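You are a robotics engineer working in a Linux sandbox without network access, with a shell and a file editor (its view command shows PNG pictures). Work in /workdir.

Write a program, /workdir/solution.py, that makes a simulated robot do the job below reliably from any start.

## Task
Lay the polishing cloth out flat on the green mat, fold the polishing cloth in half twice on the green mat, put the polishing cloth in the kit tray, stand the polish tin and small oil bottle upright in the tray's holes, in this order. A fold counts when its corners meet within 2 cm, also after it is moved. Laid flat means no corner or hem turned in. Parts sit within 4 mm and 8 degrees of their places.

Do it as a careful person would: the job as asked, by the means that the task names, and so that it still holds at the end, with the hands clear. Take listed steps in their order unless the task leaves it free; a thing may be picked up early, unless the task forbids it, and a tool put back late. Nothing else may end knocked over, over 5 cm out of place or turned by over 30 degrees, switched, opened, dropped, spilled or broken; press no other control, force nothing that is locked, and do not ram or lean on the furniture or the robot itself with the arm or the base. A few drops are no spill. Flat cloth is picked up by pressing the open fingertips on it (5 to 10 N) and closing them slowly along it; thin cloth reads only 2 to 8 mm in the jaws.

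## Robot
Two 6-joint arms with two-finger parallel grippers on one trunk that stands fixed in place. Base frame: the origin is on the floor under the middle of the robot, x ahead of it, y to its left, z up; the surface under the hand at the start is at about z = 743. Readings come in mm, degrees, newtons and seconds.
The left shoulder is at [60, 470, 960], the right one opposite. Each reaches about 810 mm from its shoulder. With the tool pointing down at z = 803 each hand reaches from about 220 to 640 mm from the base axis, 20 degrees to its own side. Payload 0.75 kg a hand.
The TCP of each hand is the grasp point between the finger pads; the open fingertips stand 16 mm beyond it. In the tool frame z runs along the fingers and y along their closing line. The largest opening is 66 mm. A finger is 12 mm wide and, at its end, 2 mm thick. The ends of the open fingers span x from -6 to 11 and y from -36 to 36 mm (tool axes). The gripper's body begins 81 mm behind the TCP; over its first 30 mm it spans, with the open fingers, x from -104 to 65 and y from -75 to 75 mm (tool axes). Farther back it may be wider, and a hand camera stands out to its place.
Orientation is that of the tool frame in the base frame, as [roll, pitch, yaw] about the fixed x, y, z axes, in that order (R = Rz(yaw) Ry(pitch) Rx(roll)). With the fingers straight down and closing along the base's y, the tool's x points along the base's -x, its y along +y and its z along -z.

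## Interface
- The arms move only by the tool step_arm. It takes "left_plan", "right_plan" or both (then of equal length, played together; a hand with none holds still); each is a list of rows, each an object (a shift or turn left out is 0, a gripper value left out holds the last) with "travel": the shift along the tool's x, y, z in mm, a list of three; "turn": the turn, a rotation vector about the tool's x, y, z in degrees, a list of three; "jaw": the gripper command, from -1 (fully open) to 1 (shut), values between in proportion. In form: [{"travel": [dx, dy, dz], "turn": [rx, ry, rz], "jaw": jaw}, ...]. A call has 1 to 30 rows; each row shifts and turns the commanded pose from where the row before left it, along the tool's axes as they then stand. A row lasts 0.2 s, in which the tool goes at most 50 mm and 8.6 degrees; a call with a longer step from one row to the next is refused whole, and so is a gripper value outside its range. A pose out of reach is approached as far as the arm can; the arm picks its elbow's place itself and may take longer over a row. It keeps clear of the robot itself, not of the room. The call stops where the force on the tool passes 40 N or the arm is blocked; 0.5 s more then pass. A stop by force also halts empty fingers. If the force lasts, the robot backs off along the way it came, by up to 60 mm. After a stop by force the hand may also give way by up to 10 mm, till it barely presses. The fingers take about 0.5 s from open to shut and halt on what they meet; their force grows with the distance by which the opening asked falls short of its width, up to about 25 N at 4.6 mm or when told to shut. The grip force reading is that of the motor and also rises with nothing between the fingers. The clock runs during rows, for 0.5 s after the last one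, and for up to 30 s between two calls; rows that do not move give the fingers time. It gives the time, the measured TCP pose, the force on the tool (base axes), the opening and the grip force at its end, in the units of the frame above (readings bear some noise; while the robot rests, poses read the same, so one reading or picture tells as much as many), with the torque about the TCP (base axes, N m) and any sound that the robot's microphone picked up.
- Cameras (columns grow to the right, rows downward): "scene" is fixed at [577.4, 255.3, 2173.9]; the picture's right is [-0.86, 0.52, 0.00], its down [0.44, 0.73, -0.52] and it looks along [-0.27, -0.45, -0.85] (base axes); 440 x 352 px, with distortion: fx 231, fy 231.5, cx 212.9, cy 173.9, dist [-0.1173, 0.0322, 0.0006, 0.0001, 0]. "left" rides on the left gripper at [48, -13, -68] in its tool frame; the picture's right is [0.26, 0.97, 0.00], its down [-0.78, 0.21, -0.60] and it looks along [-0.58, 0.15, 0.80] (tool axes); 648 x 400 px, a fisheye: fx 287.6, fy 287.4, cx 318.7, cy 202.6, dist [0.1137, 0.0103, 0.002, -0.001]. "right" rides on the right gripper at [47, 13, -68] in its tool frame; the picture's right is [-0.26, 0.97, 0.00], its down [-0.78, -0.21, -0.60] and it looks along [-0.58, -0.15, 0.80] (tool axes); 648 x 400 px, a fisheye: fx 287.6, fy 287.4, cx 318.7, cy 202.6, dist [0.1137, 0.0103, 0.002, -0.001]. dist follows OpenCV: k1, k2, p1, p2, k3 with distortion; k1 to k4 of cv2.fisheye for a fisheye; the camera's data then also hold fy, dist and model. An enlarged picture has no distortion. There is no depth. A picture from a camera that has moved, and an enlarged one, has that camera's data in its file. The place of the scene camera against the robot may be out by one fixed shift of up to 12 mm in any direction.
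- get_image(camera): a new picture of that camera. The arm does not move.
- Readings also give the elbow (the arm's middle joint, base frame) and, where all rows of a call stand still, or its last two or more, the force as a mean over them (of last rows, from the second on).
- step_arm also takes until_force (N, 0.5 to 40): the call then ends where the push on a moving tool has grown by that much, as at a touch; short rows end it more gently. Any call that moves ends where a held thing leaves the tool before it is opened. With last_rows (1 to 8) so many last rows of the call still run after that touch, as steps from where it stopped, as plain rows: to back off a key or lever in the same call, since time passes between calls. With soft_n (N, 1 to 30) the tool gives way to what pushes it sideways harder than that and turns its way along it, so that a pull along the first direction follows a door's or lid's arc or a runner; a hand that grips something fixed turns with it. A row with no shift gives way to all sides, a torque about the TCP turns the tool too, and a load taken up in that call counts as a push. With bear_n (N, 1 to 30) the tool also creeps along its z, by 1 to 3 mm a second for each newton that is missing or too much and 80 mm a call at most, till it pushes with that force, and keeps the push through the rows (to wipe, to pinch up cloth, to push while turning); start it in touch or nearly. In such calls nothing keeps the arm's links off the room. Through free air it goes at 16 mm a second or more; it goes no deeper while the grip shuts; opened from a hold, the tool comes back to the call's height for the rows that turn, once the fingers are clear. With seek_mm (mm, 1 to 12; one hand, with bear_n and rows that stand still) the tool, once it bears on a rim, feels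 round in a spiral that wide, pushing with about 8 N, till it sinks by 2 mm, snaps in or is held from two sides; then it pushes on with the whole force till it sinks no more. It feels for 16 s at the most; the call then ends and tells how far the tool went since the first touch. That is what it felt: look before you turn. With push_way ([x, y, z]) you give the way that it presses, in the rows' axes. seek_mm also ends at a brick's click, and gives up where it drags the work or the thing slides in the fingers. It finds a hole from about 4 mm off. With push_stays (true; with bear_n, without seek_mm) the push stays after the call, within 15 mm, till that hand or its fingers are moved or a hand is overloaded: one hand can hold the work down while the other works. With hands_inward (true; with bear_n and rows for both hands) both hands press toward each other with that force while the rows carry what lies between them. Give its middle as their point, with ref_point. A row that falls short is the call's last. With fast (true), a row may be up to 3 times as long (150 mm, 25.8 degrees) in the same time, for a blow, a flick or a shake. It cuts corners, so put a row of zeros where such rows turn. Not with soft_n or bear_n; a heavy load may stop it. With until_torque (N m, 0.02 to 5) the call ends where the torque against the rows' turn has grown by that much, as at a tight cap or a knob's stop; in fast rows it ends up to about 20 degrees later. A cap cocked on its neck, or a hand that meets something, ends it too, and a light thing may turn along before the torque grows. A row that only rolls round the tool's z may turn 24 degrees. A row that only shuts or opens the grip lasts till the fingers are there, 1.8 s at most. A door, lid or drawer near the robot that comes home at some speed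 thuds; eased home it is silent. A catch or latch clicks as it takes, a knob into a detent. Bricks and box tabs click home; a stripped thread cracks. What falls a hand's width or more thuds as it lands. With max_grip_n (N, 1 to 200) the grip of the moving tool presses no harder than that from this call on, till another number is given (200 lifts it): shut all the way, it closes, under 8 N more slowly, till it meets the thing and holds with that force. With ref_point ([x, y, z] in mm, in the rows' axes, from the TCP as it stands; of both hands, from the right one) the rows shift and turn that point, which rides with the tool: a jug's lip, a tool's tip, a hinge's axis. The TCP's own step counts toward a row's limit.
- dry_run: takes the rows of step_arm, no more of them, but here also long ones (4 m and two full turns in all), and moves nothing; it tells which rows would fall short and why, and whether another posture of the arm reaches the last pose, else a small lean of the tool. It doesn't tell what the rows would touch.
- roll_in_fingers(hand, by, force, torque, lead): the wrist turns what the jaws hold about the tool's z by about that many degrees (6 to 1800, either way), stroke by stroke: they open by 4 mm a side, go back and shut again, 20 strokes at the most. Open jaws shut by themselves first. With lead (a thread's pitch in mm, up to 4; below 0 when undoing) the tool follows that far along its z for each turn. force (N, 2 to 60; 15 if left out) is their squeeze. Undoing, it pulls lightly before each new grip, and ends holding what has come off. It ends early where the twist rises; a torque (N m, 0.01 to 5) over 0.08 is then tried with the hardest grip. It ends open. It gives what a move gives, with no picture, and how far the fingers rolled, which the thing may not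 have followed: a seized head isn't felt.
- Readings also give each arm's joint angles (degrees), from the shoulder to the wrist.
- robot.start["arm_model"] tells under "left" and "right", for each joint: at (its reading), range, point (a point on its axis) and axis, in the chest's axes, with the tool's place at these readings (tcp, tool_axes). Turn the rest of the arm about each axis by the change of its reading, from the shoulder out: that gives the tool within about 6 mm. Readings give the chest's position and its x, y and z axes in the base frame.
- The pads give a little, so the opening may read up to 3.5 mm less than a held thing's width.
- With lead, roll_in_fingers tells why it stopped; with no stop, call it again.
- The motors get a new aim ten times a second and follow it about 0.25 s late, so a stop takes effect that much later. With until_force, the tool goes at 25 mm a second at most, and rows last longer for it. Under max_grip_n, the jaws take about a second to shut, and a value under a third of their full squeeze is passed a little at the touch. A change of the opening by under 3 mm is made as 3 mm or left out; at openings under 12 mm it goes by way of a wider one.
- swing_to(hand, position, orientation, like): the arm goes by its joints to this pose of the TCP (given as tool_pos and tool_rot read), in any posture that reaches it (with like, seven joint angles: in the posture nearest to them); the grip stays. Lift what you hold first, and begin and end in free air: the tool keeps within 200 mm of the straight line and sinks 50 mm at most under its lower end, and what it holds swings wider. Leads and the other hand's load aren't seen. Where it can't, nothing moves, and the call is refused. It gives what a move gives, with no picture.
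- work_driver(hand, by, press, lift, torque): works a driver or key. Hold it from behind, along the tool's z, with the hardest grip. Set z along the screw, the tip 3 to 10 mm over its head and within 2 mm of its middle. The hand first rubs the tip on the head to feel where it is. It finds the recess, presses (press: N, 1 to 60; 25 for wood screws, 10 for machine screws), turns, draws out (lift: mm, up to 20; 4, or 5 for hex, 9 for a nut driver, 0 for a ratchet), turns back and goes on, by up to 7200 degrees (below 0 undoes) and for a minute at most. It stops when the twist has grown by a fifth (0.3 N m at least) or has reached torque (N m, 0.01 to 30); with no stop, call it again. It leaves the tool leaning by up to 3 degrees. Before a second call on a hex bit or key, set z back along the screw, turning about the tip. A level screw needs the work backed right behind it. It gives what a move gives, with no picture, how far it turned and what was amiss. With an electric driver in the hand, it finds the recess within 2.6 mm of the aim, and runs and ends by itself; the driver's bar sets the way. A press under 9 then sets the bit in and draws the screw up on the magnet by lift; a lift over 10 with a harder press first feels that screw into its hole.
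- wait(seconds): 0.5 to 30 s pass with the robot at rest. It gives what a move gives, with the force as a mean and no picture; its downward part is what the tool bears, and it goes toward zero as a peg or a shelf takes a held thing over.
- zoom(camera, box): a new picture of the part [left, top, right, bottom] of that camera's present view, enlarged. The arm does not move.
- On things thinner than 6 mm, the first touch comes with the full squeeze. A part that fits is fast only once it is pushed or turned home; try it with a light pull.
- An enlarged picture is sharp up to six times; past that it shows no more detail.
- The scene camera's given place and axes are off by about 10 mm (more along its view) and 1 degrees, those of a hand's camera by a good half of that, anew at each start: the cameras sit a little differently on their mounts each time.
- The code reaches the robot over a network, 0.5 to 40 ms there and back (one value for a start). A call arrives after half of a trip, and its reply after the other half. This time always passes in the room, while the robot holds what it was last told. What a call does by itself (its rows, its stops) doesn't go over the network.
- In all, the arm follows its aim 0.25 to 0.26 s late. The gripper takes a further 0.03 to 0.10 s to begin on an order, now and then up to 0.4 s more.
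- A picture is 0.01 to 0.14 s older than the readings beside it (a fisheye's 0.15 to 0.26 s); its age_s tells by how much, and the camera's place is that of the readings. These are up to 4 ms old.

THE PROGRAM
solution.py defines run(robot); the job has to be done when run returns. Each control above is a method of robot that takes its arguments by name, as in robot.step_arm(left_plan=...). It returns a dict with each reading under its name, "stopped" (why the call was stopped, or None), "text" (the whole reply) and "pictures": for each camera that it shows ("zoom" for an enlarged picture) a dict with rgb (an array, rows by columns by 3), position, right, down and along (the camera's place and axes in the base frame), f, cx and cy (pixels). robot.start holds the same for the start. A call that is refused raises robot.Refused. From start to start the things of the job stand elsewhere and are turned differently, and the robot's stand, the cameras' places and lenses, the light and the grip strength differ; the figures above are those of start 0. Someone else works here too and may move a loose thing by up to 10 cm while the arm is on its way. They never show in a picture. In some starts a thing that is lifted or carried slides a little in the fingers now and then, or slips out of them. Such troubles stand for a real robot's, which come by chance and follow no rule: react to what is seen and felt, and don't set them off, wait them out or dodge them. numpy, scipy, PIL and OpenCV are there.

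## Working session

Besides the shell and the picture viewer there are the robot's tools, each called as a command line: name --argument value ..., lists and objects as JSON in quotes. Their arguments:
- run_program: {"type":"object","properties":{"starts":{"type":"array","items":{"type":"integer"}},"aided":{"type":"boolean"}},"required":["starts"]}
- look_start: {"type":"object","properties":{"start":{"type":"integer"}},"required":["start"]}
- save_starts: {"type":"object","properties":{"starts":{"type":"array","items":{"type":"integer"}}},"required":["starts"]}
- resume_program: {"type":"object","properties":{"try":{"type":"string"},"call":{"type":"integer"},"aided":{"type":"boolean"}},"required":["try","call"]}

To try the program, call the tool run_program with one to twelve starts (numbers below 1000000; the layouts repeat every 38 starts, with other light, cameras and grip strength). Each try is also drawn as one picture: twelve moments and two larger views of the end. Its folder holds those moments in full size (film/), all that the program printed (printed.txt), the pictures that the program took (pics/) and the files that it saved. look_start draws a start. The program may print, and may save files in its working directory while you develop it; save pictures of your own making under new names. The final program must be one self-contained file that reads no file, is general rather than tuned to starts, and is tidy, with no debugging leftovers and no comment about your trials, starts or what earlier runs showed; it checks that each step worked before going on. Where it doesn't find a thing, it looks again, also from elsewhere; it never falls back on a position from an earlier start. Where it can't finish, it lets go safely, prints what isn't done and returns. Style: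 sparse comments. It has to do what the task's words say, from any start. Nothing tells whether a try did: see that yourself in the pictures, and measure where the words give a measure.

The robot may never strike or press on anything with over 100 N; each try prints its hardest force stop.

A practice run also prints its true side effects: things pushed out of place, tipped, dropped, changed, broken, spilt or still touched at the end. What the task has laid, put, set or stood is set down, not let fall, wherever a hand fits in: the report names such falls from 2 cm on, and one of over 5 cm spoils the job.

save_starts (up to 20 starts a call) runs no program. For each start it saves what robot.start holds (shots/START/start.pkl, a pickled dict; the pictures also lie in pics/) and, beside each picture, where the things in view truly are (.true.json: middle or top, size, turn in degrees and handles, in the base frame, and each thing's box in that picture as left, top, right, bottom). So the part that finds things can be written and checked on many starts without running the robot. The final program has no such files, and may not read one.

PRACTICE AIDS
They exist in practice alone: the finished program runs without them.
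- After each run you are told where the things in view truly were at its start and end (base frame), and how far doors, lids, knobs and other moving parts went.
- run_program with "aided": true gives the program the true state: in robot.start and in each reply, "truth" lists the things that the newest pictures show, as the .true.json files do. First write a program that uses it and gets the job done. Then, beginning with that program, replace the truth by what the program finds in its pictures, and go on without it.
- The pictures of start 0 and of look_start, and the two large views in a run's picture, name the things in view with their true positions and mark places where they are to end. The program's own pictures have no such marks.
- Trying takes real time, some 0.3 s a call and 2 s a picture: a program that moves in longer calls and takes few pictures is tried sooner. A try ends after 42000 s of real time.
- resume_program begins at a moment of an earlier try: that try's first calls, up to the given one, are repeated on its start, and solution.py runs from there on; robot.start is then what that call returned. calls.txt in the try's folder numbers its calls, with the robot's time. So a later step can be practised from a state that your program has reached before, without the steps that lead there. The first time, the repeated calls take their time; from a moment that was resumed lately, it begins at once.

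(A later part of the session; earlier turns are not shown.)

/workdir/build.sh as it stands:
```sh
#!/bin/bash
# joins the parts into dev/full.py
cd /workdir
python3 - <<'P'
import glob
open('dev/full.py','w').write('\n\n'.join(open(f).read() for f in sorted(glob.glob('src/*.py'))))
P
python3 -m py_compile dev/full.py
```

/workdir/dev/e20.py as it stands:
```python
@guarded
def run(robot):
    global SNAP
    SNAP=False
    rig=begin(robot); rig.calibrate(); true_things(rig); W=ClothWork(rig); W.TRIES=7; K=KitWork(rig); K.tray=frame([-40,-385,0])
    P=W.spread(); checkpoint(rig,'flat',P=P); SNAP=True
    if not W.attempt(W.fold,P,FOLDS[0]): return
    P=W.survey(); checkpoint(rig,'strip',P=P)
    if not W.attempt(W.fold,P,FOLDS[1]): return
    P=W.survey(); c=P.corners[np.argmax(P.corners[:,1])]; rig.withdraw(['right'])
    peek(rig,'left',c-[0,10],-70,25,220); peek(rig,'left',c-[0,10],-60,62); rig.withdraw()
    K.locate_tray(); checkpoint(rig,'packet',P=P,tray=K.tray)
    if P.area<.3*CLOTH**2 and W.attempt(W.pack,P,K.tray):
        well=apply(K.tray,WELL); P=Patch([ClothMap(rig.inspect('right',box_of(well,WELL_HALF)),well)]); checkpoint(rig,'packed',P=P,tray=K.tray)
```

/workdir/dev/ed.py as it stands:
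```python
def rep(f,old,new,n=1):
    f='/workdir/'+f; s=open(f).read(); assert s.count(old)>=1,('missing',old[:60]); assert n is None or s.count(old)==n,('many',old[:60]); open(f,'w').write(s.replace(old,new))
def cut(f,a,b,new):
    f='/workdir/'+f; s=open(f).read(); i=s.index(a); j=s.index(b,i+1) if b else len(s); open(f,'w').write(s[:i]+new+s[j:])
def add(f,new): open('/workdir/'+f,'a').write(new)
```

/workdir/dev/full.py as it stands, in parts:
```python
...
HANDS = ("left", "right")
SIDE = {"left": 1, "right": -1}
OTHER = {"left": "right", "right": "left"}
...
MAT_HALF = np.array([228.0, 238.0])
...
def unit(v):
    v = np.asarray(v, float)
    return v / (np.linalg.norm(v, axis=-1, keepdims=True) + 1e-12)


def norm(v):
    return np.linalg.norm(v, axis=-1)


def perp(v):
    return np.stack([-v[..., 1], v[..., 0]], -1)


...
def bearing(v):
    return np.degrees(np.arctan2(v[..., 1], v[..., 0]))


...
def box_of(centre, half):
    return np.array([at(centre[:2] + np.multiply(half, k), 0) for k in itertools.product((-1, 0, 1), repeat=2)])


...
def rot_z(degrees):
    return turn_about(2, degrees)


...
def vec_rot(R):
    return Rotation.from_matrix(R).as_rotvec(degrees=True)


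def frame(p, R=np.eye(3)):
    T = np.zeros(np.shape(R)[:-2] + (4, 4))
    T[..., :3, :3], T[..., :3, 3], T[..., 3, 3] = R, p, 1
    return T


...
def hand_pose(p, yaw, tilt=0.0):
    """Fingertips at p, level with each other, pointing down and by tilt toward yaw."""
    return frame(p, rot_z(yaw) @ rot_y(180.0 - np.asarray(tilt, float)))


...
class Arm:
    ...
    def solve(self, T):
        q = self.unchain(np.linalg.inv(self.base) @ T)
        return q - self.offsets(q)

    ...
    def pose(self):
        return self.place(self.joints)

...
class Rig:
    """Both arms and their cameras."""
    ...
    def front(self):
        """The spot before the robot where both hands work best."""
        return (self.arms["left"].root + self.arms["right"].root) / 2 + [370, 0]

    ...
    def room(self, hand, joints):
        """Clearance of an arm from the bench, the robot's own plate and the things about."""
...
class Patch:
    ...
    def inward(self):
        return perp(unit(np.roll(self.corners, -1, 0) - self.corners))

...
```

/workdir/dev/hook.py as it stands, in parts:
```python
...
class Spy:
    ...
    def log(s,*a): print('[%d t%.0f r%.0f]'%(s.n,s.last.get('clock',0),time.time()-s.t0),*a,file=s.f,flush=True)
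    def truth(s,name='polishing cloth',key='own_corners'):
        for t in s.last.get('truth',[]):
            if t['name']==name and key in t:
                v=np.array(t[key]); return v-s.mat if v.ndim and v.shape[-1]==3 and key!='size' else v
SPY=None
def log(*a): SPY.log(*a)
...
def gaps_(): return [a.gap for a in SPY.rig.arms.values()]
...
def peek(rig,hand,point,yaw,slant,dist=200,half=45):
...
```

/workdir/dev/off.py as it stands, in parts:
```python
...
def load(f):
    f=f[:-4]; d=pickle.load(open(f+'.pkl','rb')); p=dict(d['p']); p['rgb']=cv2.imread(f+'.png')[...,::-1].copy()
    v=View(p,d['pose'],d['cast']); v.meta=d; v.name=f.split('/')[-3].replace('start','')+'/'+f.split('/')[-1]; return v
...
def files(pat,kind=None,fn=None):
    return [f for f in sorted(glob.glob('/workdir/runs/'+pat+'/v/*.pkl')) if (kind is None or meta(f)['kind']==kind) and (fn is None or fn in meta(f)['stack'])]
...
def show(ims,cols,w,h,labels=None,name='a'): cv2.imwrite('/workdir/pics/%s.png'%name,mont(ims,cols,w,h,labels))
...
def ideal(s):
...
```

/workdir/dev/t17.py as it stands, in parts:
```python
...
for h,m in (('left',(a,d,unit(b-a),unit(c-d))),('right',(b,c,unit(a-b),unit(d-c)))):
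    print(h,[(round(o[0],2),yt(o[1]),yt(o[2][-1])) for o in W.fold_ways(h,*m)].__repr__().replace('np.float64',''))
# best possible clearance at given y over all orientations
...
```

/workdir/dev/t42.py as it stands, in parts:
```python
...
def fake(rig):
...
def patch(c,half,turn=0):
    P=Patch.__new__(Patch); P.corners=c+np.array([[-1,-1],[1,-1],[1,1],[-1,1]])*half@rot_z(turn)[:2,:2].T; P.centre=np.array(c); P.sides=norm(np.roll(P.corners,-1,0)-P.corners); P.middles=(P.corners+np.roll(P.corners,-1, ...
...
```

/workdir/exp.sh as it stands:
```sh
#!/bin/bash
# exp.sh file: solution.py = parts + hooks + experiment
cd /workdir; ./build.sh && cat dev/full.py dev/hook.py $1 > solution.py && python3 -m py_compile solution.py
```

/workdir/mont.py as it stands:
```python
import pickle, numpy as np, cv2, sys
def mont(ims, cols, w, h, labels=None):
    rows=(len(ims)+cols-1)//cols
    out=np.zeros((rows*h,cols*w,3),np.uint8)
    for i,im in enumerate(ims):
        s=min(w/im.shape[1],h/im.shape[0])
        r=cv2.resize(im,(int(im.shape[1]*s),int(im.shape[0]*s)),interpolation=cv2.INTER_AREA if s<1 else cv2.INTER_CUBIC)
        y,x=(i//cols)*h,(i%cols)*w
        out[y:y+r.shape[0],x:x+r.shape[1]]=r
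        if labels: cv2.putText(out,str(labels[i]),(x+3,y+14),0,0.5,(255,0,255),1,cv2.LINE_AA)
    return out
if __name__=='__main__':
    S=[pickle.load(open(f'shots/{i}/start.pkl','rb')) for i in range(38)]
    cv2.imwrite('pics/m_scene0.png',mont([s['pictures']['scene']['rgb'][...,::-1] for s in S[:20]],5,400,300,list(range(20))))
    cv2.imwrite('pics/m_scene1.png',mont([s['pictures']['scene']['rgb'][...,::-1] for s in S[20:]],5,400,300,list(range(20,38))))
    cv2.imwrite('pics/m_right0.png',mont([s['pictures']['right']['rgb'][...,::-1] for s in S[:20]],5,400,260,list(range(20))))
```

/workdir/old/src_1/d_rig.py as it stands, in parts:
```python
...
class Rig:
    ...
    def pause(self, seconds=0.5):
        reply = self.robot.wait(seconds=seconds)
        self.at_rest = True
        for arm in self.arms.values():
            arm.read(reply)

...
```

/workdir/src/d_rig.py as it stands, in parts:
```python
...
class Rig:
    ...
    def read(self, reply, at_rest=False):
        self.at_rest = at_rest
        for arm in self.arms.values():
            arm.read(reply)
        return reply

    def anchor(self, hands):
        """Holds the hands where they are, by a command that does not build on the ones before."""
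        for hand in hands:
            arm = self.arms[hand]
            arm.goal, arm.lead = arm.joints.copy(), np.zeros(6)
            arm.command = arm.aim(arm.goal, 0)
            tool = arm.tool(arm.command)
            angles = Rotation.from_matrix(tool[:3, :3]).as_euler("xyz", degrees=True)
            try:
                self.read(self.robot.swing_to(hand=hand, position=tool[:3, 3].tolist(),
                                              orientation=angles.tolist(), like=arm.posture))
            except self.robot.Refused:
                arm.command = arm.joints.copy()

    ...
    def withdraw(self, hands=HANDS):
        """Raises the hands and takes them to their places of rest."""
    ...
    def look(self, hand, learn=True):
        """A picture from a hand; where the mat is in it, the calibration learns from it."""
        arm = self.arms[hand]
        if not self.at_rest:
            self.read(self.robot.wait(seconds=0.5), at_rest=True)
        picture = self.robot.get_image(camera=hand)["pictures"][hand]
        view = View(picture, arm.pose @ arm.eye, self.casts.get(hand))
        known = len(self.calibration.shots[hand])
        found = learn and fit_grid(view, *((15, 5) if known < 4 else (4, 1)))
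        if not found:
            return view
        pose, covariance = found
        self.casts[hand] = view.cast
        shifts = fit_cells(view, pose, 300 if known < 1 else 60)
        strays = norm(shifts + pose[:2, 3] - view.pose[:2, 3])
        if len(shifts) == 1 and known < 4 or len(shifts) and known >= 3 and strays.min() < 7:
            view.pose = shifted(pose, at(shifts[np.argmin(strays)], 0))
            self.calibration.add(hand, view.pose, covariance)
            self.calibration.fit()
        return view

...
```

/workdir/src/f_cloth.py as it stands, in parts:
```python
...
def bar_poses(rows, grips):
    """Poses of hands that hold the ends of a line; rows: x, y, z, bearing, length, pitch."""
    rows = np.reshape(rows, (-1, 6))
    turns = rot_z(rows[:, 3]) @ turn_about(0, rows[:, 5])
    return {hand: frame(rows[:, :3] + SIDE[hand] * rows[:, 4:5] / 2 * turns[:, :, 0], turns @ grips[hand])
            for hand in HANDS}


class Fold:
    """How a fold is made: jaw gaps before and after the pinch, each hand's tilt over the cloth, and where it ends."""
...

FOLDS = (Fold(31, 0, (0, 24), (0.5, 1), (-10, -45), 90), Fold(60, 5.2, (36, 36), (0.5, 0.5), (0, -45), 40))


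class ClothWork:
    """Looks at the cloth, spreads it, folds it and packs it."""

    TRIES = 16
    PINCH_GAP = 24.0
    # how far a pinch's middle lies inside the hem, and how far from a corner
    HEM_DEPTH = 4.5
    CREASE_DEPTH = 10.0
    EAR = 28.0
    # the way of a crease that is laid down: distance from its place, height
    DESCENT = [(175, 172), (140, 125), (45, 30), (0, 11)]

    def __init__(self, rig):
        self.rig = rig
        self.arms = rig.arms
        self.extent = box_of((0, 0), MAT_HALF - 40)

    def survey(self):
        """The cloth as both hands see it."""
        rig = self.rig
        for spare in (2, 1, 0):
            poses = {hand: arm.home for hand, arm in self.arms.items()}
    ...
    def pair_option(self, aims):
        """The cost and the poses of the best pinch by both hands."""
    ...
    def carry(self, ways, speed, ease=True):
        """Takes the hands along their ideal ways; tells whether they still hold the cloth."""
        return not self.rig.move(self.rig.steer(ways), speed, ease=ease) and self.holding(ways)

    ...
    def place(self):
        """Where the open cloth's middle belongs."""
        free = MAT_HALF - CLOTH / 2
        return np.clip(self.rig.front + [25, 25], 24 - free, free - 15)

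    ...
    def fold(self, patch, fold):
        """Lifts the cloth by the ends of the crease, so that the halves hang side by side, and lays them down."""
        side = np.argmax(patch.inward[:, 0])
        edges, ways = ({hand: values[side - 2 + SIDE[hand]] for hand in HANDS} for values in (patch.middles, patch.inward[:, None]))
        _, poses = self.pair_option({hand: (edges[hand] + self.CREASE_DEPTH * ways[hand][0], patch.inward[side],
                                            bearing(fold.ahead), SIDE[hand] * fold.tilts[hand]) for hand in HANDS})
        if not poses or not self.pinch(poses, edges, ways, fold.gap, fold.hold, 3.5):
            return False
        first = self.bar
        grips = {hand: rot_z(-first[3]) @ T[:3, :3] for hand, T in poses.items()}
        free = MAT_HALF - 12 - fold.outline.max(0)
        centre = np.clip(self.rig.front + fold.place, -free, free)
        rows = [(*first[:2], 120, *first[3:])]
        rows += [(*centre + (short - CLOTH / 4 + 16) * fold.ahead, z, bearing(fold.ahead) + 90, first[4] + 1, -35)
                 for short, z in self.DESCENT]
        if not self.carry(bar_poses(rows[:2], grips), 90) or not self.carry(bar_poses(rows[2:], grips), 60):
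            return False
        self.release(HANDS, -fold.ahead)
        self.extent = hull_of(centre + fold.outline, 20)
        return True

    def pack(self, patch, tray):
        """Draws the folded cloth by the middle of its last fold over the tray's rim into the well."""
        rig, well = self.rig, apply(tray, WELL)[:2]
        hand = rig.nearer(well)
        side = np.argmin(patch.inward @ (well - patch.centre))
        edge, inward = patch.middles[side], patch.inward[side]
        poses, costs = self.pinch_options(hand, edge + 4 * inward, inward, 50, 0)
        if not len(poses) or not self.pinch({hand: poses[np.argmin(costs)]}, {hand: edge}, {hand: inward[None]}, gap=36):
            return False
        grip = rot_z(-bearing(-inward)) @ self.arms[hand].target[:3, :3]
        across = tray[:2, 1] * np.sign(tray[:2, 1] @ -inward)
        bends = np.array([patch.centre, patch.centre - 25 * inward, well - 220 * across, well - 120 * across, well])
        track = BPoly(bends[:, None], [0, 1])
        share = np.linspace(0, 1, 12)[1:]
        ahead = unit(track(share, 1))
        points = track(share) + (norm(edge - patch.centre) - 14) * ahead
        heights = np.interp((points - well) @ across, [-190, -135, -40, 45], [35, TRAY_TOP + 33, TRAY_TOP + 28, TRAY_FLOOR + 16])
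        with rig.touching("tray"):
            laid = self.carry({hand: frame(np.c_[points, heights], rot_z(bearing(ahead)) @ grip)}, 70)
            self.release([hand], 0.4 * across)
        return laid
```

```bash
cd /workdir/runs; for s in 10 7 20; do echo == $s; grep -E "jaws|CHECKP|pinch" 068_start$s/log.txt | tail -14 | sed 's/array//g; s/np.float64//g' | cut -c1-210; done; cat ../dev/t42.py | head -30; python3 ../dev/sp.py '068*' | cut -c1-600 | sed 's/.*fold p/fold p/' | head -0
```

```text
== 10
[44 t56 r104] pinch (True, [1.6, 1.6], [('l', [-86, 14, 1], -110, 1), ('r', [43, -170, 1], 26, 1)], 'W11')
[59 t87 r230] CHECKPOINT flat
[66 t97 r241] jaws [('l', ([-0.4, -0.4, -0.5]), ([ 2., -0.,  6.]), 31.0, 0.0), ('r', ([2.1, 0.3, 2. ]), ([-1., -1.,  8.]), 30.8, 0.1)]
[68 t103 r274] jaws [('l', ([-0.7, -0.4, -0.5]), ([0., 1., 6.]), 1.9, 33.1), ('r', ([2.7, 0.4, 2.1]), ([0., 0., 4.]), 1.9, 32.7)]
[69 t104 r280] pinch (True, [1.9, 1.9], [('l', [48, 208, 1], -90, 0), ('r', [46, -90, 3], 89, 24)], 'W11')
[82 t127 r378] CHECKPOINT strip
[89 t138 r397] jaws [('l', ([ 1.5, -0.5,  2.2]), ([-5.,  3.,  9.]), 60.0, 0.2), ('r', ([2.2, 2.2, 3. ]), ([-5., -5., 10.]), 59.5, 0.2)]
[91 t144 r446] jaws [('l', ([ 2.6, -1. ,  2.4]), ([-3.,  2.,  4.]), 5.2, 0.8), ('r', ([3.3, 4.8, 3.5]), ([-2., -1.,  6.]), 6.6, 19.7)]
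[92 t145 r455] pinch (True, [5.0, 7.0], [('l', [30, 51, 4], -88, 36), ('r', [31, -84, 4], 91, 36)], 'W11')
[128 t195 r539] CHECKPOINT packet
[134 t204 r559] jaws [('r', ([0.7, 0.7, 2.1]), ([-5., -4., 13.]), 35.9, 0.1)]
[137 t209 r604] jaws [('r', ([-1.6, -1.2,  0.5]), ([-6., -5.,  1.]), 1.9, 33.2)]
[138 t210 r612] pinch (True, [65.7, 1.9], [('r', [107, -112, 1], 10, 0)], 'W1')
[148 t227 r695] CHECKPOINT packed
== 7
[48 t58 r94] pinch (True, [1.5, 1.5], [('l', [-42, -78, 3], -88, 30), ('r', [100, -178, 1], 43, 1)], 'W22')
[62 t90 r203] CHECKPOINT flat
[69 t99 r217] jaws [('l', ([-0.2,  2.4,  1.1]), ([-7.,  5., 12.]), 30.8, 0.2), ('r', ([1.5, 0.4, 1.4]), ([-2., -1., 10.]), 30.8, 0.0)]
[71 t104 r242] jaws [('l', ([1.7, 1.4, 1.3]), ([ 2., -2.,  8.]), 1.9, 33.5), ('r', ([2.4, 0.5, 1.5]), ([-1., -1.,  6.]), 1.9, 33.2)]
[72 t105 r247] pinch (True, [1.9, 1.9], [('l', [52, 224, 1], -89, 0), ('r', [52, -74, 3], 90, 24)], 'W11')
[85 t130 r339] CHECKPOINT strip
[92 t142 r356] jaws [('l', ([ 4.1, -1.9,  4. ]), ([-0.,  2.,  9.]), 59.7, 0.0), ('r', ([1.1, 2.3, 2.4]), ([-6., -5., 10.]), 60.0, 0.2)]
[96 t150 r415] jaws [('l', ([ 0.5, -1.2,  1.5]), ([-3.,  3.,  2.]), 4.6, 5.0), ('r', ([ 0.4,  0.4, -0.1]), ([ 0., -1.,  1.]), 4.9, 0.9)]
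[97 t151 r424] pinch (True, [4.6, 4.9], [('l', [31, 101, 4], -88, 36), ('r', [35, -36, 4], 91, 36)], 'W11')
[137 t207 r547] CHECKPOINT packet
[143 t216 r563] jaws [('r', ([-1. ,  0.4,  1. ]), ([-0., -1., 11.]), 35.7, 0.1)]
[145 t220 r600] jaws [('r', ([-1.8,  1.8,  1.2]), ([-4., -4.,  4.]), 1.9, 32.6)]
[146 t221 r608] pinch (True, [66.1, 1.9], [('r', [-19, -35, 1], -48, 0)], 'W1')
[156 t238 r686] CHECKPOINT packed
== 20
[44 t54 r88] pinch (True, [1.6, 1.2], [('l', [-79, -44, 1], -82, 1), ('r', [119, -87, 5], 68, 41)], 'W12')
[59 t95 r245] CHECKPOINT flat
[66 t103 r256] jaws [('l', ([ 0.4,  0.7, -0.9]), ([ 1., -1.,  6.]), 30.8, 0.1), ('r', ([-0.8,  0.6,  0.6]), ([-7., -4., 10.]), 30.8, 0.1)]
[68 t108 r286] jaws [('l', ([-0.5,  0.8, -0.8]), ([-3.,  3.,  5.]), 2.3, 22.0), ('r', ([1.5, 1. , 0.9]), ([-4., -2.,  7.]), 2.0, 32.8)]
[69 t109 r292] pinch (True, [2.3, 2.0], [('l', [17, 105, 1], -89, 0), ('r', [15, -191, 3], 90, 24)], 'W11')
[83 t137 r386] CHECKPOINT strip
[90 t148 r406] jaws [('l', ([ 0.1, -2.5,  2.1]), ([-5.,  5.,  9.]), 59.7, 0.0), ('r', ([2.1, 1.3, 1.6]), ([-5., -5.,  8.]), 60.1, 0.0)]
[92 t153 r445] jaws [('l', ([ 0.9, -3.1,  2. ]), ([-3.,  2.,  4.]), 5.1, 3.2), ('r', ([2.9, 3.5, 2.1]), ([ 0., -1.,  2.]), 5.9, 0.1)]
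[93 t154 r451] pinch (True, [4.3, 5.5], [('l', [-24, -49, 4], -88, 36), ('r', [-21, -184, 3], 91, 29)], 'W11')
[120 t198 r536] CHECKPOINT packet
[126 t206 r553] jaws [('r', ([2. , 0.8, 1.5]), ([-2., -4., 12.]), 35.5, 0.0)]
[128 t210 r595] jaws [('r', ([0.1, 2. , 2. ]), ([-6., -6.,  4.]), 5.1, 3.2)]
[129 t211 r601] pinch (True, [65.9, 2.7], [('r', [-73, -163, 1], -49, 0)], 'W1')
[138 t225 r660] CHECKPOINT packed
# kinematic dry test of the folds on all layouts
from off import *
def fake(rig):
    rig.log=[]
    def send(joints,gaps=None,**k):
        J={h:np.array(r) for h,r in joints.items()}
        rig.log.append((rig.apart(J).min(),max((q[:,1]-rig.arms[h].high[1]-2).max() for h,q in J.items())))
        for h,r in joints.items():
            a=rig.arms[h]; a.command=r[-1]; a.joints=a.goal.copy()
            if gaps and h in gaps: a.gap=max(2,np.ravel(gaps[h])[-1])
        return False
    rig.send=send; return rig
def patch(c,half,turn=0):
    P=Patch.__new__(Patch); P.corners=c+np.array([[-1,-1],[1,-1],[1,1],[-1,1]])*half@rot_z(turn)[:2,:2].T; P.centre=np.array(c); P.sides=norm(np.roll(P.corners,-1,0)-P.corners); P.middles=(P.corners+np.roll(P.corners,-1,0))/2; return P
def lean(T): return (-T[:2,2]*57).round().astype(int).tolist()
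if __name__=='__main__':
  seen=set()
  for s in range(38):
    rig=ideal(s)
    if not rig or tuple(rig.mat) in seen: continue
    seen.add(tuple(rig.mat)); W=ClothWork(fake(rig)); o=[]
    _p,_r=W.pinch,W.release
    W.pinch=lambda P,*a,**k:(o.append(('P',[(int(norm(T[:2,3]-rig.arms[h].root)),*yt(T)) for h,T in P.items()])),_p(P,*a,**k))[1]
    W.release=lambda H,*a:(o.append(('R',[lean(rig.arms[h].target) for h in H])),_r(H,*a))
    try:
        W.find_edge=lambda h,g,w:g; W.lifts_stack=lambda *a:True; rig.look=lambda *a,**k:None; full.ClothMap=lambda *a:None; full.fit_end=lambda S,m,o,w:(m,o)
        o.append(W.fold(patch(W.place,[163,163]),0)); rig.withdraw()
        o.append(W.fold(patch(W.extent.mean(0)[:2],[81,163]),1,['right'])); rig.withdraw()
        o.append(W.pack(patch(W.extent.mean(0)[:2],[81,81]),frame([-40,-385,0])))
    except Failure as e: o.append(e)
```

```bash
cd /workdir/dev; cat > /tmp/q.py <<'E'
from off import *
ims=[];lab=[]
for s in (10,7,20,3):
    F=files('068_start%d'%s,fn='pack')
    for f in F[-2:]:
        v=load(f); ims.append(v.rgb[40:340,130:530]); lab.append(v.name)
    v=load(files('068_start%d'%s,'zoom')[-1]); ims.append(v.rgb); lab.append(v.name)
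show(ims,3,400,300,lab)
E
PYTHONPATH=. python3 /tmp/q.py
```

```text
Traceback (most recent call last):
  File "/tmp/q.py", line 1, in <module>
    from off import *
  File "/workdir/dev/off.py", line 3, in <module>
    from full import *
  File "/workdir/dev/full.py", line 10, in <module>
    import cv2
ModuleNotFoundError: No module named 'cv2'
```

View /workdir/pics/a.png

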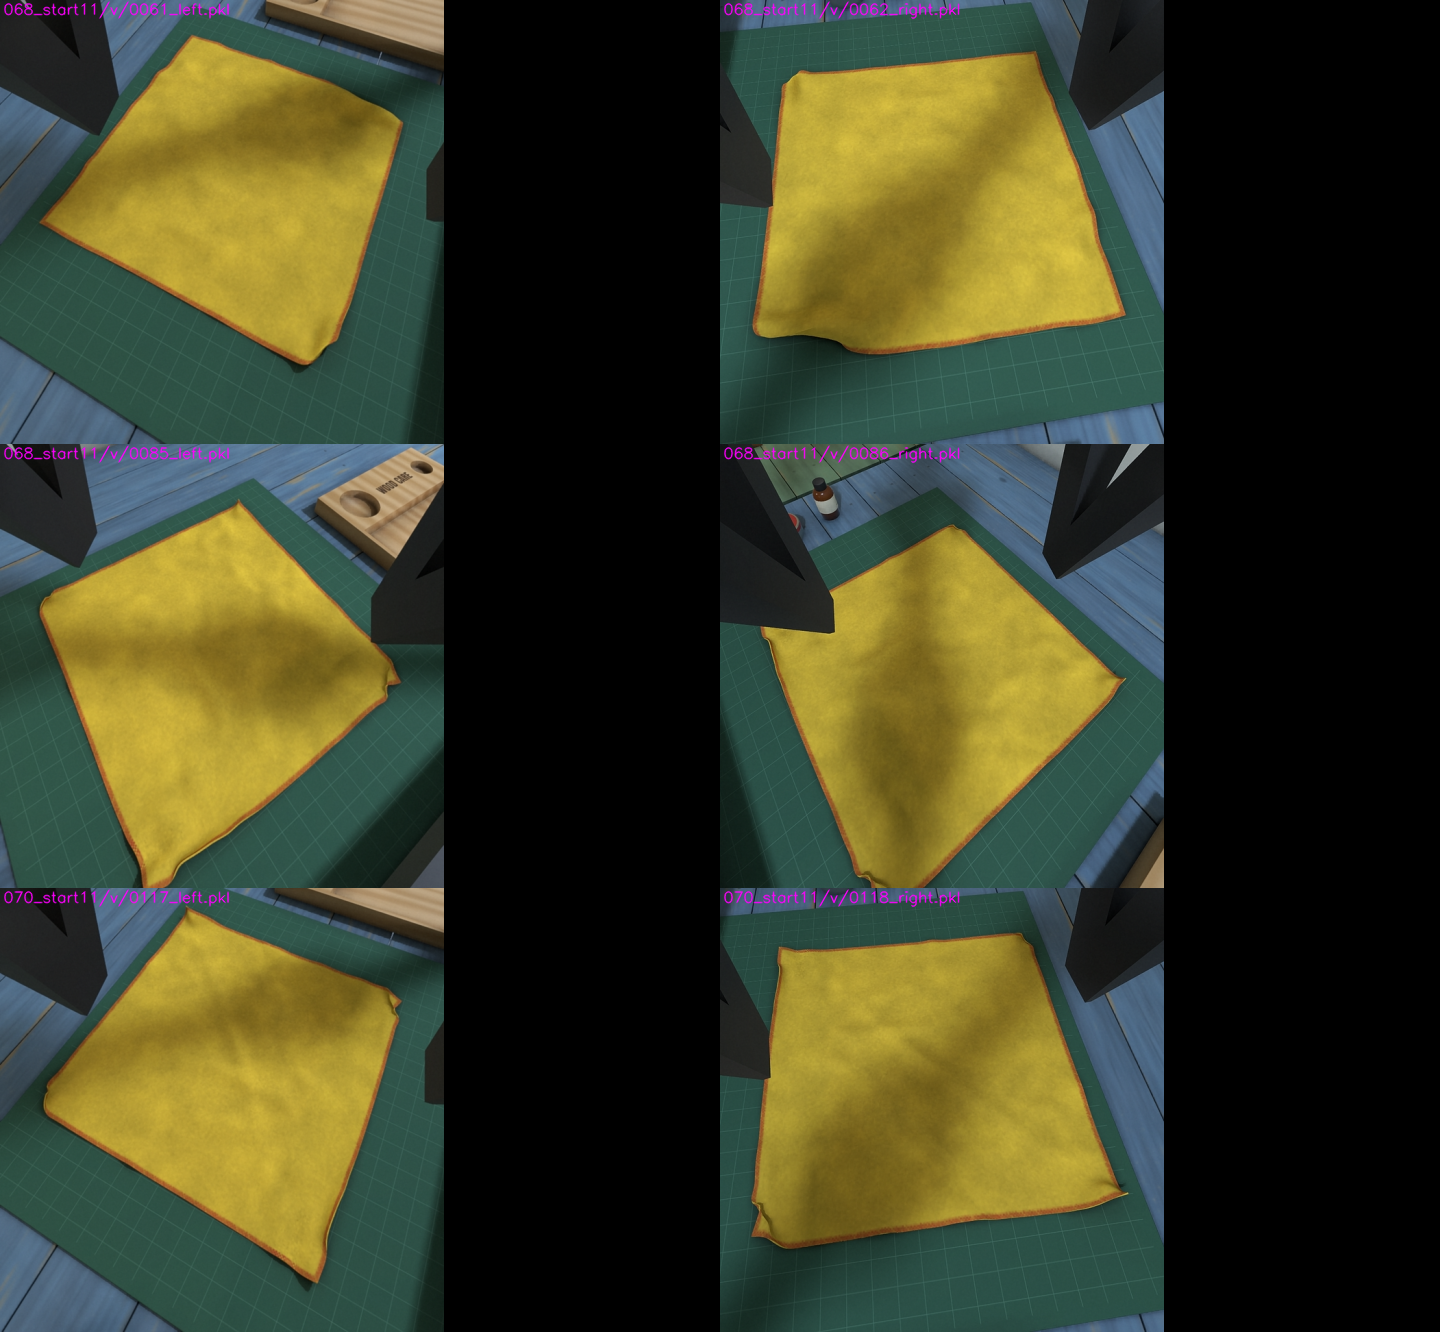

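```bash
cd /workdir/dev; cp /tmp/q.py q.py; python3 q.py && echo ok
```

```text
ok
```

View /workdir/pics/a.png

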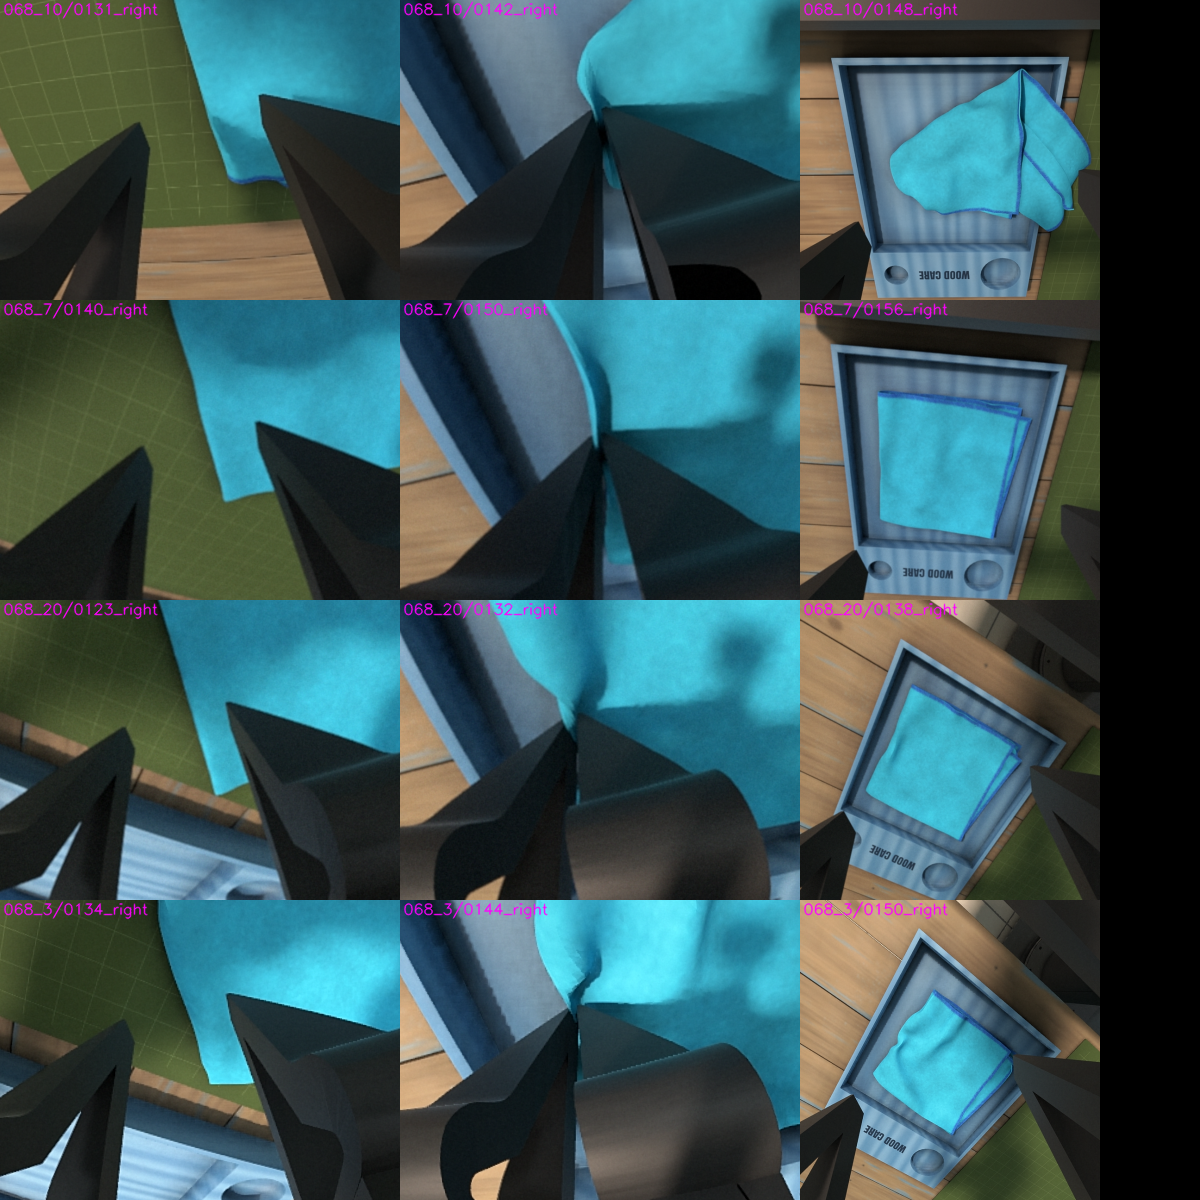

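```bash
cd /workdir/runs; for r in 064 065 066 067; do echo == $r; cat ${r}_start10/printed.txt | cut -c1-220; done
```

```text
== 064
[[-1.9, 2.2, 0.0], [-0.2, -0.4, 1.5]]
hang [[19, 164, -153], [16, -156, -154], [-6, -167, -157], [-8, 158, -153]] MIS 332 [1.9, 1.9]
pitch [35, 63] laid [[153, 167, 4], [149, -159, 6], [152, -167, 1], [149, 159, 1]] MIS 335 [25.6, 25.9]
81
== 065
(35, 0, 0)
[[1.0, -0.9, 1.8], [2.8, 1.4, 2.3]]
hang [[-16, 83, -141], [20, 76, -141], [-12, 74, -158], [-12, 76, -138]] MIS 36 [5.2, 5.1]
pitch [0, 0] laid [[134, 81, 1], [143, 74, 9], [155, 73, 1], [135, 77, 2]] MIS 22 [26.1, 26.6]
== 066
(35, 25, -35)
[[-0.2, -0.2, 1.6], [2.4, 2.6, 2.3]]
hang [[-21, 75, -144], [21, 70, -139], [-13, 61, -160], [-16, 72, -144]] MIS 43 [10.3, 4.8]
pitch [29, 29] laid [[137, 76, 1], [138, 75, 9], [150, 71, 1], [140, 73, 1]] MIS 15 [26.2, 25.9]
== 067
(0, 25, -35)
EXC Failure('an arm was stopped on its way')
```

```bash
cd /workdir/dev; cat > q.py <<'E'
from ed import *
f='src/f_cloth.py'
rep(f,"DESCENT = [(175, 172), (140, 125), (45, 30), (0, 11)]","DESCENT = [(205, 180), (195, 160), (135, 125), (38, 30), (0, 11)]")
rep(f,'''        rows = [(*first[:2], 120, *first[3:])]
''','''        rows = [(*first[:2], 185, *first[3:])]
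''')
rep(f,'''        if not self.carry(bar_poses(rows[:2], grips), 90) or not self.carry(bar_poses(rows[2:], grips), 60):
            return False
''','''        for leg in rows[:2]:
            if not self.carry(bar_poses(leg, grips), 90):
                return False
            self.rig.pause(1.0)
        if not self.carry(bar_poses(rows[2:], grips), 60):
            return False
''')
rep('src/d_rig.py','''            self.read(self.robot.wait(seconds=0.5), at_rest=True)
''','''            self.pause(0.5)
''')
rep('src/d_rig.py','''    def anchor(self''','''    def pause(self, seconds):
        self.read(self.robot.wait(seconds=seconds), at_rest=True)

    def anchor(self''')
E
python3 q.py; cd ..; ./build.sh; cd dev; cat > t54.py <<'E'
# hang fold dry test: t54.py "Fold(...),Fold(...)" ...
from t42 import *
for s in (7,10,1,26,21,2,3,0,25,18):
    o=[]
    for spec in sys.argv[1:]:
        FOLDS=eval(spec); dx=turn=0
        rig=ideal(s); W=ClothWork(fake(rig)); r=[]; _p,_r,_s=W.pinch,W.release,rig.steer; rig.pause=lambda s:None
        W.pinch=lambda P,*a,**k:(r.append('T'+','.join('%d'%np.degrees(np.arcsin(-T[2,0])).round() for T in P.values())),_p(P,*a,**k))[1]
        def steer(ways):
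            out=_s(ways); e=[int(norm(vec_rot(np.reshape(ways[h],(-1,4,4))[-1,:3,:3].T@out[h][-1,:3,:3]))) for h in out]
            if len(e)>1: r.append(','.join(map(str,e)) if max(e)>5 else '-')
            return out
        rig.steer=steer
        W.find_edge=lambda h,g,w:g; rig.look=lambda *a,**k:None
        try:
            if FOLDS[0]: r.append('ok' if W.fold(patch(W.place+[dx,0],[163,163],turn),FOLDS[0]) else 'NO'); rig.steer=_s; rig.withdraw(); rig.steer=steer
            if FOLDS[1]: r.clear(); r.append('ok' if W.fold(patch(W.extent.mean(0)[:2]+[dx,0],[80,165],bearing(FOLDS[0].ahead)),FOLDS[1]) else 'NO')
        except Failure as e: r.append(str(e)[:12])
        o.append('%-30s'%' '.join(map(str,r)))
    print('%2d'%s,rig.mat[:2].astype(int),' | '.join(o))
E
time python3 t54.py "Fold(31,0,(0,24),(.5,1),(-10,-45),78),0" "Fold(31,0,(18,18),(.5,1),(-30,-20),75),0" "Fold(31,0,(0,30),(.5,1),(-20,-20),72),0"
```

```text
 7 [393 -69] T0,24 - 5,42 34,11 11,0 ok     | T18,18 - 0,39 40,10 - ok       | T0,30 - 5,46 30,10 - ok       
10 [393 -19] T0,24 - 5,42 34,11 11,0 ok     | T18,18 - 0,39 40,11 - ok       | T0,30 - 5,46 30,10 - ok       
 1 [393  81] T0,24 - 5,44 28,10 11,0 ok     | T18,18 - 0,39 40,10 5,18 ok    | T0,30 - 5,45 30,12 5,24 ok    
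26 [393 131] T0,24 - 5,56 18,15 11,0 ok     | T18,18 - 0,46 37,20 5,21 ok    | T0,30 - 5,56 20,18 5,18 ok    
21 [443 -69] T0,24 - 5,42 34,11 11,0 ok     | T0,18 - 5,38 30,10 11,0 ok     | T0,30 - 5,46 30,10 - ok       
 2 [443  31] T0,24 - 5,42 34,10 11,5 ok     | T18,18 - 0,37 40,5 - ok        | T0,30 - 5,46 30,11 - ok       
 3 [443 131] T0,24 - 5,55 18,32 11,21 ok    | T18,18 - 0,49 33,20 5,21 ok    | T0,30 - 5,56 20,32 5,21 ok    
 0 [493 -19] T0,24 - 5,50 35,15 11,0 ok     | T6,18 - 5,50 22,10 11,0 ok     | T0,30 - 5,55 23,20 11,0 ok    
25 [493  81] T0,24 - 5,51 29,34 11,13 ok    | T18,18 - 0,50 16,27 13,18 ok   | T0,30 - 5,54 22,36 11,26 ok   
18 [543 -69] T0,24 - 5,60 37,30 11,0 ok     | T12,18 - 0,45 23,24 11,0 ok    | T0,30 - 5,54 29,30 - ok       
real	0m16.638s
user	0m16.572s
sys	0m0.106s
```

```bash
cd /workdir/dev; cat > q.py <<'E'
from t42 import *
rig=ideal(2); a=rig.arms['right']; print(a.links,a.low,a.high,a.stops)
for tilt in (-20,0,20):
  for pitch in (0,-35):
    g={h:rot_z(-90)@hand_pose([0,0,0],-90*SIDE[h],tilt)[:3,:3] for h in HANDS}
    for x,y,z in ((436,119,180),(383,-79,11)):
        P=bar_poses([x-rig.mat[0],y-rig.mat[1],z,165,300,pitch],g)
        print(tilt,pitch,z,*[rig.arms[h].solve(P[h][0]).round().astype(int) for h in HANDS],int(rig.room('left',rig.arms['left'].solve(P['left'][0]))))
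E
python3 q.py
```

```text
(np.float64(305.80533023477534), np.float64(300.06600940459754), np.float64(215.76020624739053)) [-120.  -30.   32. -100.   14. -168.] [120.  68. 165. 100. 124. 168.] [[-175. -104.    2. -175. -105. -175.]
 [ 175.   70.  178.  175.  126.  175.]]
-20 0 180 [48 21 87 11 89 31] [  52   66   11  -18   94 -116] 136
-20 0 11 [65 64 41 15 88 47] [  43   53   64  -21   54 -111] 29
-20 -35 180 [ 58  37  67 -10 114  49] [  47   67   11   -3   62 -111] 125
-20 -35 11 [ 71  82  11  -1 126  62] [  35   42   95   57    6 -179] -11
0 0 180 [ 53  10 101   0  69  38] [  47   65   11    0  103 -118] 131
0 0 11 [71 51 65  0 64 56] [  37   63   41    0   76 -128] -3
0 -35 180 [ 65  28  81 -22  99  52] [  41   67   11   19   73 -125] 119
0 -35 11 [ 77  81  11 -18 118  58] [  28   47   82   47   35 -173] -26
20 0 180 [ 61   1 115 -19  51  57] [  42   67   11   18  112 -118] 125
20 0 11 [ 78  46  79 -24  48  78] [  32   79   11   15  103 -132] -28
20 -35 180 [ 72  20  97 -36  84  61] [  37   68   11   37   86 -132] 111
20 -35 11 [ 83  83  11 -33 109  57] [  23   60   58   44   65 -168] -42
```

```bash
cd /workdir/dev; sed -i 's/self.rig.front + \[25, 25\]/self.rig.front + [25, 0]/' ../src/f_cloth.py; ../build.sh; sed -i 's/FOLDS=eval(spec); dx=turn=0/m=1 if ideal(s).mat[1]<20 else -1; FOLDS=eval(spec); dx=turn=0/' t54.py; python3 t54.py "Fold(31,0,(0,-18)[::m],(.5,1),(-20,-65*m),75*m),0" "Fold(31,0,(-12,-18)[::m],(.5,1),(-20,-45*m),75*m),0" "Fold(31,0,(-12,-24)[::m],(.5,1),(-30,-45*m),65*m),0"; F="Fold(31,0,(-12,-18)[::m],(.5,1),(-20,-50*m),72*m)"; python3 t54.py "$F,Fold(60,5.2,(36,36),(.5,.5),(-40,0),0)" "$F,Fold(60,5.2,(36,36),(.5,.5),(-60,-30),20)" "$F,Fold(60,5.2,(36,36),(.5,.5),(-60,-70),40)"
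```

```text
 7 [393 -69] T0,-18 - 5,13 41,15 13,0 ok    | T-12,-18 - 6,17 40,9 - ok      | T-12,-24 - 6,9 34,13 13,6 ok  
10 [393 -19] T0,-18 - 5,13 41,15 13,0 ok    | T-12,-18 - 6,17 40,9 - ok      | T-12,-24 - 6,9 34,13 13,6 ok  
 1 [393  81] T-18,0 - 13,5 15,41 0,13 ok    | T-18,-12 - 17,6 9,40 - ok      | T-24,-12 - 9,5 13,34 6,13 ok  
26 [393 131] T-18,0 - 13,5 15,41 0,13 ok    | T-18,-12 0,10 17,5 9,40 - ok   | T-24,-12 5,10 8,5 13,34 5,13 ok
21 [443 -69] T0,-18 - 5,13 41,15 13,0 ok    | T-12,-18 - 6,17 40,9 - ok      | T-12,-24 - 6,16 28,13 11,6 ok 
 2 [443  31] T-18,0 - 13,5 15,41 0,13 ok    | T-18,-12 - 17,6 9,40 - ok      | T-24,-12 - 16,6 13,28 6,11 ok 
 3 [443 131] T-18,0 - 13,5 15,41 0,13 ok    | T-18,-12 0,11 17,5 9,40 - ok   | T-24,-12 5,11 16,5 13,28 5,11 ok
 0 [493 -19] T0,-18 - 5,23 35,5 11,0 ok     | T-12,-18 - 6,35 36,4 11,0 ok   | T-12,-24 - 5,25 29,12 11,0 ok 
25 [493  81] T-18,0 - 23,5 5,35 0,11 ok     | T-18,-12 - 35,6 4,36 0,11 ok   | T-24,-12 - 25,5 12,29 0,11 ok 
18 [543 -69] T0,-18 - 5,46 42,0 - ok        | T-12,-18 - 6,48 42,0 11,0 ok   | T-12,-18 - 5,37 36,8 - ok     
 7 [393 -69] T36,36 - - 29,29 - ok          | T36,36 - - 47,17 - ok          | T36,36 - - 46,21 18,0 ok      
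10 [393 -19] T36,36 - - 29,29 - ok          | T36,36 - - 47,17 - ok          | T36,36 - - 46,18 18,0 ok      
 1 [393  81] T36,36 - - 29,29 - ok          | T36,36 - - 47,23 - ok          | T36,36 - - 46,29 18,18 ok     
26 [393 131] T36,36 - - 29,29 - ok          | T36,36 - - 47,29 - ok          | T36,36 - - 60,29 8,18 ok      
21 [443 -69] T36,36 - - 29,29 - ok          | T36,36 - - 47,17 - ok          | T36,36 - - 46,21 18,0 ok      
 2 [443  31] T36,36 - - 29,29 - ok          | T36,36 - - 47,17 - ok          | T36,36 - - 46,23 18,5 ok      
 3 [443 131] T36,36 - - 29,29 - ok          | T36,36 - - 47,29 - ok          | T36,36 - - 60,29 8,18 ok      
 0 [493 -19] T36,36 - - 29,29 - ok          | T36,36 - - 42,13 - ok          | T36,36 - - 35,14 29,0 ok      
25 [493  81] T36,36 - - 29,29 - ok          | T36,36 - - 42,23 - ok          | T36,36 - - 36,29 11,18 ok     
18 [543 -69] NO                             | NO                             | NO                            
```

```bash
cd /workdir/dev; cat > q.py <<'E'
from ed import *
f='src/f_cloth.py'
cut(f,'FOLDS = (','class ClothWork','')
rep(f,'''        self.extent = box_of((0, 0), MAT_HALF - 40)

    def survey''','''        self.extent = box_of((0, 0), MAT_HALF - 40)
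        side = 1 if rig.front[1] > -20 else -1
        self.folds = (Fold(31, 0, (-6, -18)[::side], (0.5, 1), (-20, -50 * side), 78 * side),
                      Fold(60, 5.2, (36, 36), (0.5, 0.5), (0, 15 - 15 * side), 0))

    def survey''')
rep(f,'''        edges, ways = ({hand: values[side - 2 + SIDE[hand]] for hand in HANDS} for values in (patch.middles, patch.inward[:, None]))
        _, poses = self.pair_option({hand: (edges[hand] + self.CREASE_DEPTH * ways[hand][0], patch.inward[side],
''','''        lengthwise = perp(unit(patch.inward[side - 1] - patch.inward[side - 3]))
        middles = patch.middles - np.outer((patch.middles - patch.centre) @ lengthwise, lengthwise)
        edges, ways = ({hand: values[side - 2 + SIDE[hand]] for hand in HANDS} for values in (middles, patch.inward[:, None]))
        _, poses = self.pair_option({hand: (edges[hand] + self.CREASE_DEPTH * ways[hand][0], lengthwise,
''')
rep(f,"free = MAT_HALF - 12 - fold","free = MAT_HALF - 6 - fold")
rep(f,"side = np.argmin(patch.inward @ (well - patch.centre))","side = np.argmax(patch.inward[:, 0])")
rep(f,"edge + 4 * inward, inward, 50, 0)","edge + 4 * inward, inward, 90, 0)")
rep(f,"np.sign(tray[:2, 1] @ -inward)","np.sign(tray[:2, 1] @ (well - patch.centre))")
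rep(f,"patch.centre - 25 * inward, well - 220 * across, well - 120 * across, well]","patch.centre - 70 * inward, well - 0.85 * norm(well - patch.centre) * across, well - 120 * across, well]")
rep(f,"PINCH_GAP = 24.0","PINCH_GAP = 20.0"); rep(f,"HEM_DEPTH = 4.5","HEM_DEPTH = 2.5")
rep('dev/t54.py',"        except Failure","""            if FOLDS[1]: rig.withdraw(); r.append('ok' if W.pack(patch(W.extent.mean(0)[:2]+[dx,0],[85,81],bearing(FOLDS[1].ahead)+turn),frame([-40,-385,0])) else 'NO'); rig.withdraw()
        except Failure""")
rep('dev/t54.py',"m=1 if ideal(s).mat[1]<20 else -1; FOLDS=eval(spec); dx=turn=0","FOLDS=ClothWork(ideal(s)).folds; dx,turn=eval(spec)")
rep('dev/t54.py',"bearing(FOLDS[0].ahead))","bearing(FOLDS[0].ahead)+turn)")
rep('dev/e20.py','FOLDS[','W.folds[',None)
rep('dev/e20.py','''c=P.corners[np.argmax(P.corners[:,1])]; rig.withdraw(['right'])
    peek(rig,'left',c-[0,10],-70,25,220); peek(rig,'left',c-[0,10],-60,62); rig.withdraw()''','''m=np.sign(W.folds[0].ahead[1]); c=P.corners[np.argmax(P.corners@[1,m])]-[8,8*m]; h=HANDS[int(m<0)]; rig.withdraw([OTHER[h]])
    peek(rig,h,c,-70*m,25,220); peek(rig,h,c,-85*m,58); rig.withdraw()''')
add('dev/hook.py','''_pause=Rig.pause
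def pause_(s,t):
    _pause(s,t)
    if t==1.0 and 'truth' in SPY.start:
        SPY.get_image(camera='scene'); C=SPY.truth(); l,r=(a.pose[:3,3] for a in s.arms.values()); b=unit((l-r)[:2])
        if C is not None: C=C-(l+r)/2; log('hang',np.c_[C[:,:2]@-perp(b),C[:,:2]@b,C[:,2]].round().astype(int).tolist(),'dz %.0f'%(l-r)[2],gaps_())
Rig.pause=pause_
''')
E
python3 q.py; ../build.sh; python3 t54.py 0,0 8,4 8,-4
```

```text
 7 [393 -69] T36,36 - - 23,23 - ok T0 ok    | T36,36 - - 23,23 - ok T0 ok    | T36,36 - - 23,23 - ok T0 ok   
10 [393 -19] T36,36 - - 23,23 - ok T0 ok    | T36,36 - - 23,23 - ok T0 ok    | T36,36 - - 23,23 - ok T0 ok   
 1 [393  81] T36,36 - - 23,28 - ok T0 ok    | T36,36 - - 23,28 - ok T0 ok    | T36,36 - - 23,28 - ok T0 ok   
26 [393 131] T36,36 - - 23,28 - ok T0 ok    | T36,36 - - 23,28 - ok T0 ok    | T36,36 - - 23,28 - ok T0 ok   
21 [443 -69] T36,36 - - 23,23 - ok T0 ok    | T36,36 - - 23,23 - ok T0 ok    | T36,36 - - 23,23 - ok T0 ok   
 2 [443  31] T36,36 - - 23,28 - ok T0 ok    | T36,36 - - 23,28 - ok T0 ok    | T36,36 - - 23,28 - ok T0 ok   
 3 [443 131] T36,36 - - 23,28 - ok T0 ok    | T36,36 - - 23,28 - ok T0 ok    | T36,36 - - 23,28 - ok T0 ok   
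 0 [493 -19] T36,36 - - 23,23 - ok T0 ok    | T36,36 - - 23,23 - ok T0 ok    | T36,36 - - 23,23 - ok T0 ok   
25 [493  81] T36,36 - - 23,28 - ok T0 ok    | T36,36 - - 23,28 - ok T0 ok    | T36,36 - - 23,28 - ok T0 ok   
18 [543 -69] T42,36 - - 24,23 - ok T0 ok    | T36,36 - - 23,23 - ok T0 ok    | NO T0 ok                      
```

```bash
cd /workdir; sed -i 's/rig.front\[1\] > -20/rig.front[1] > 0/' src/f_cloth.py; ./exp.sh dev/e20.py
```

```text
(no output)
```

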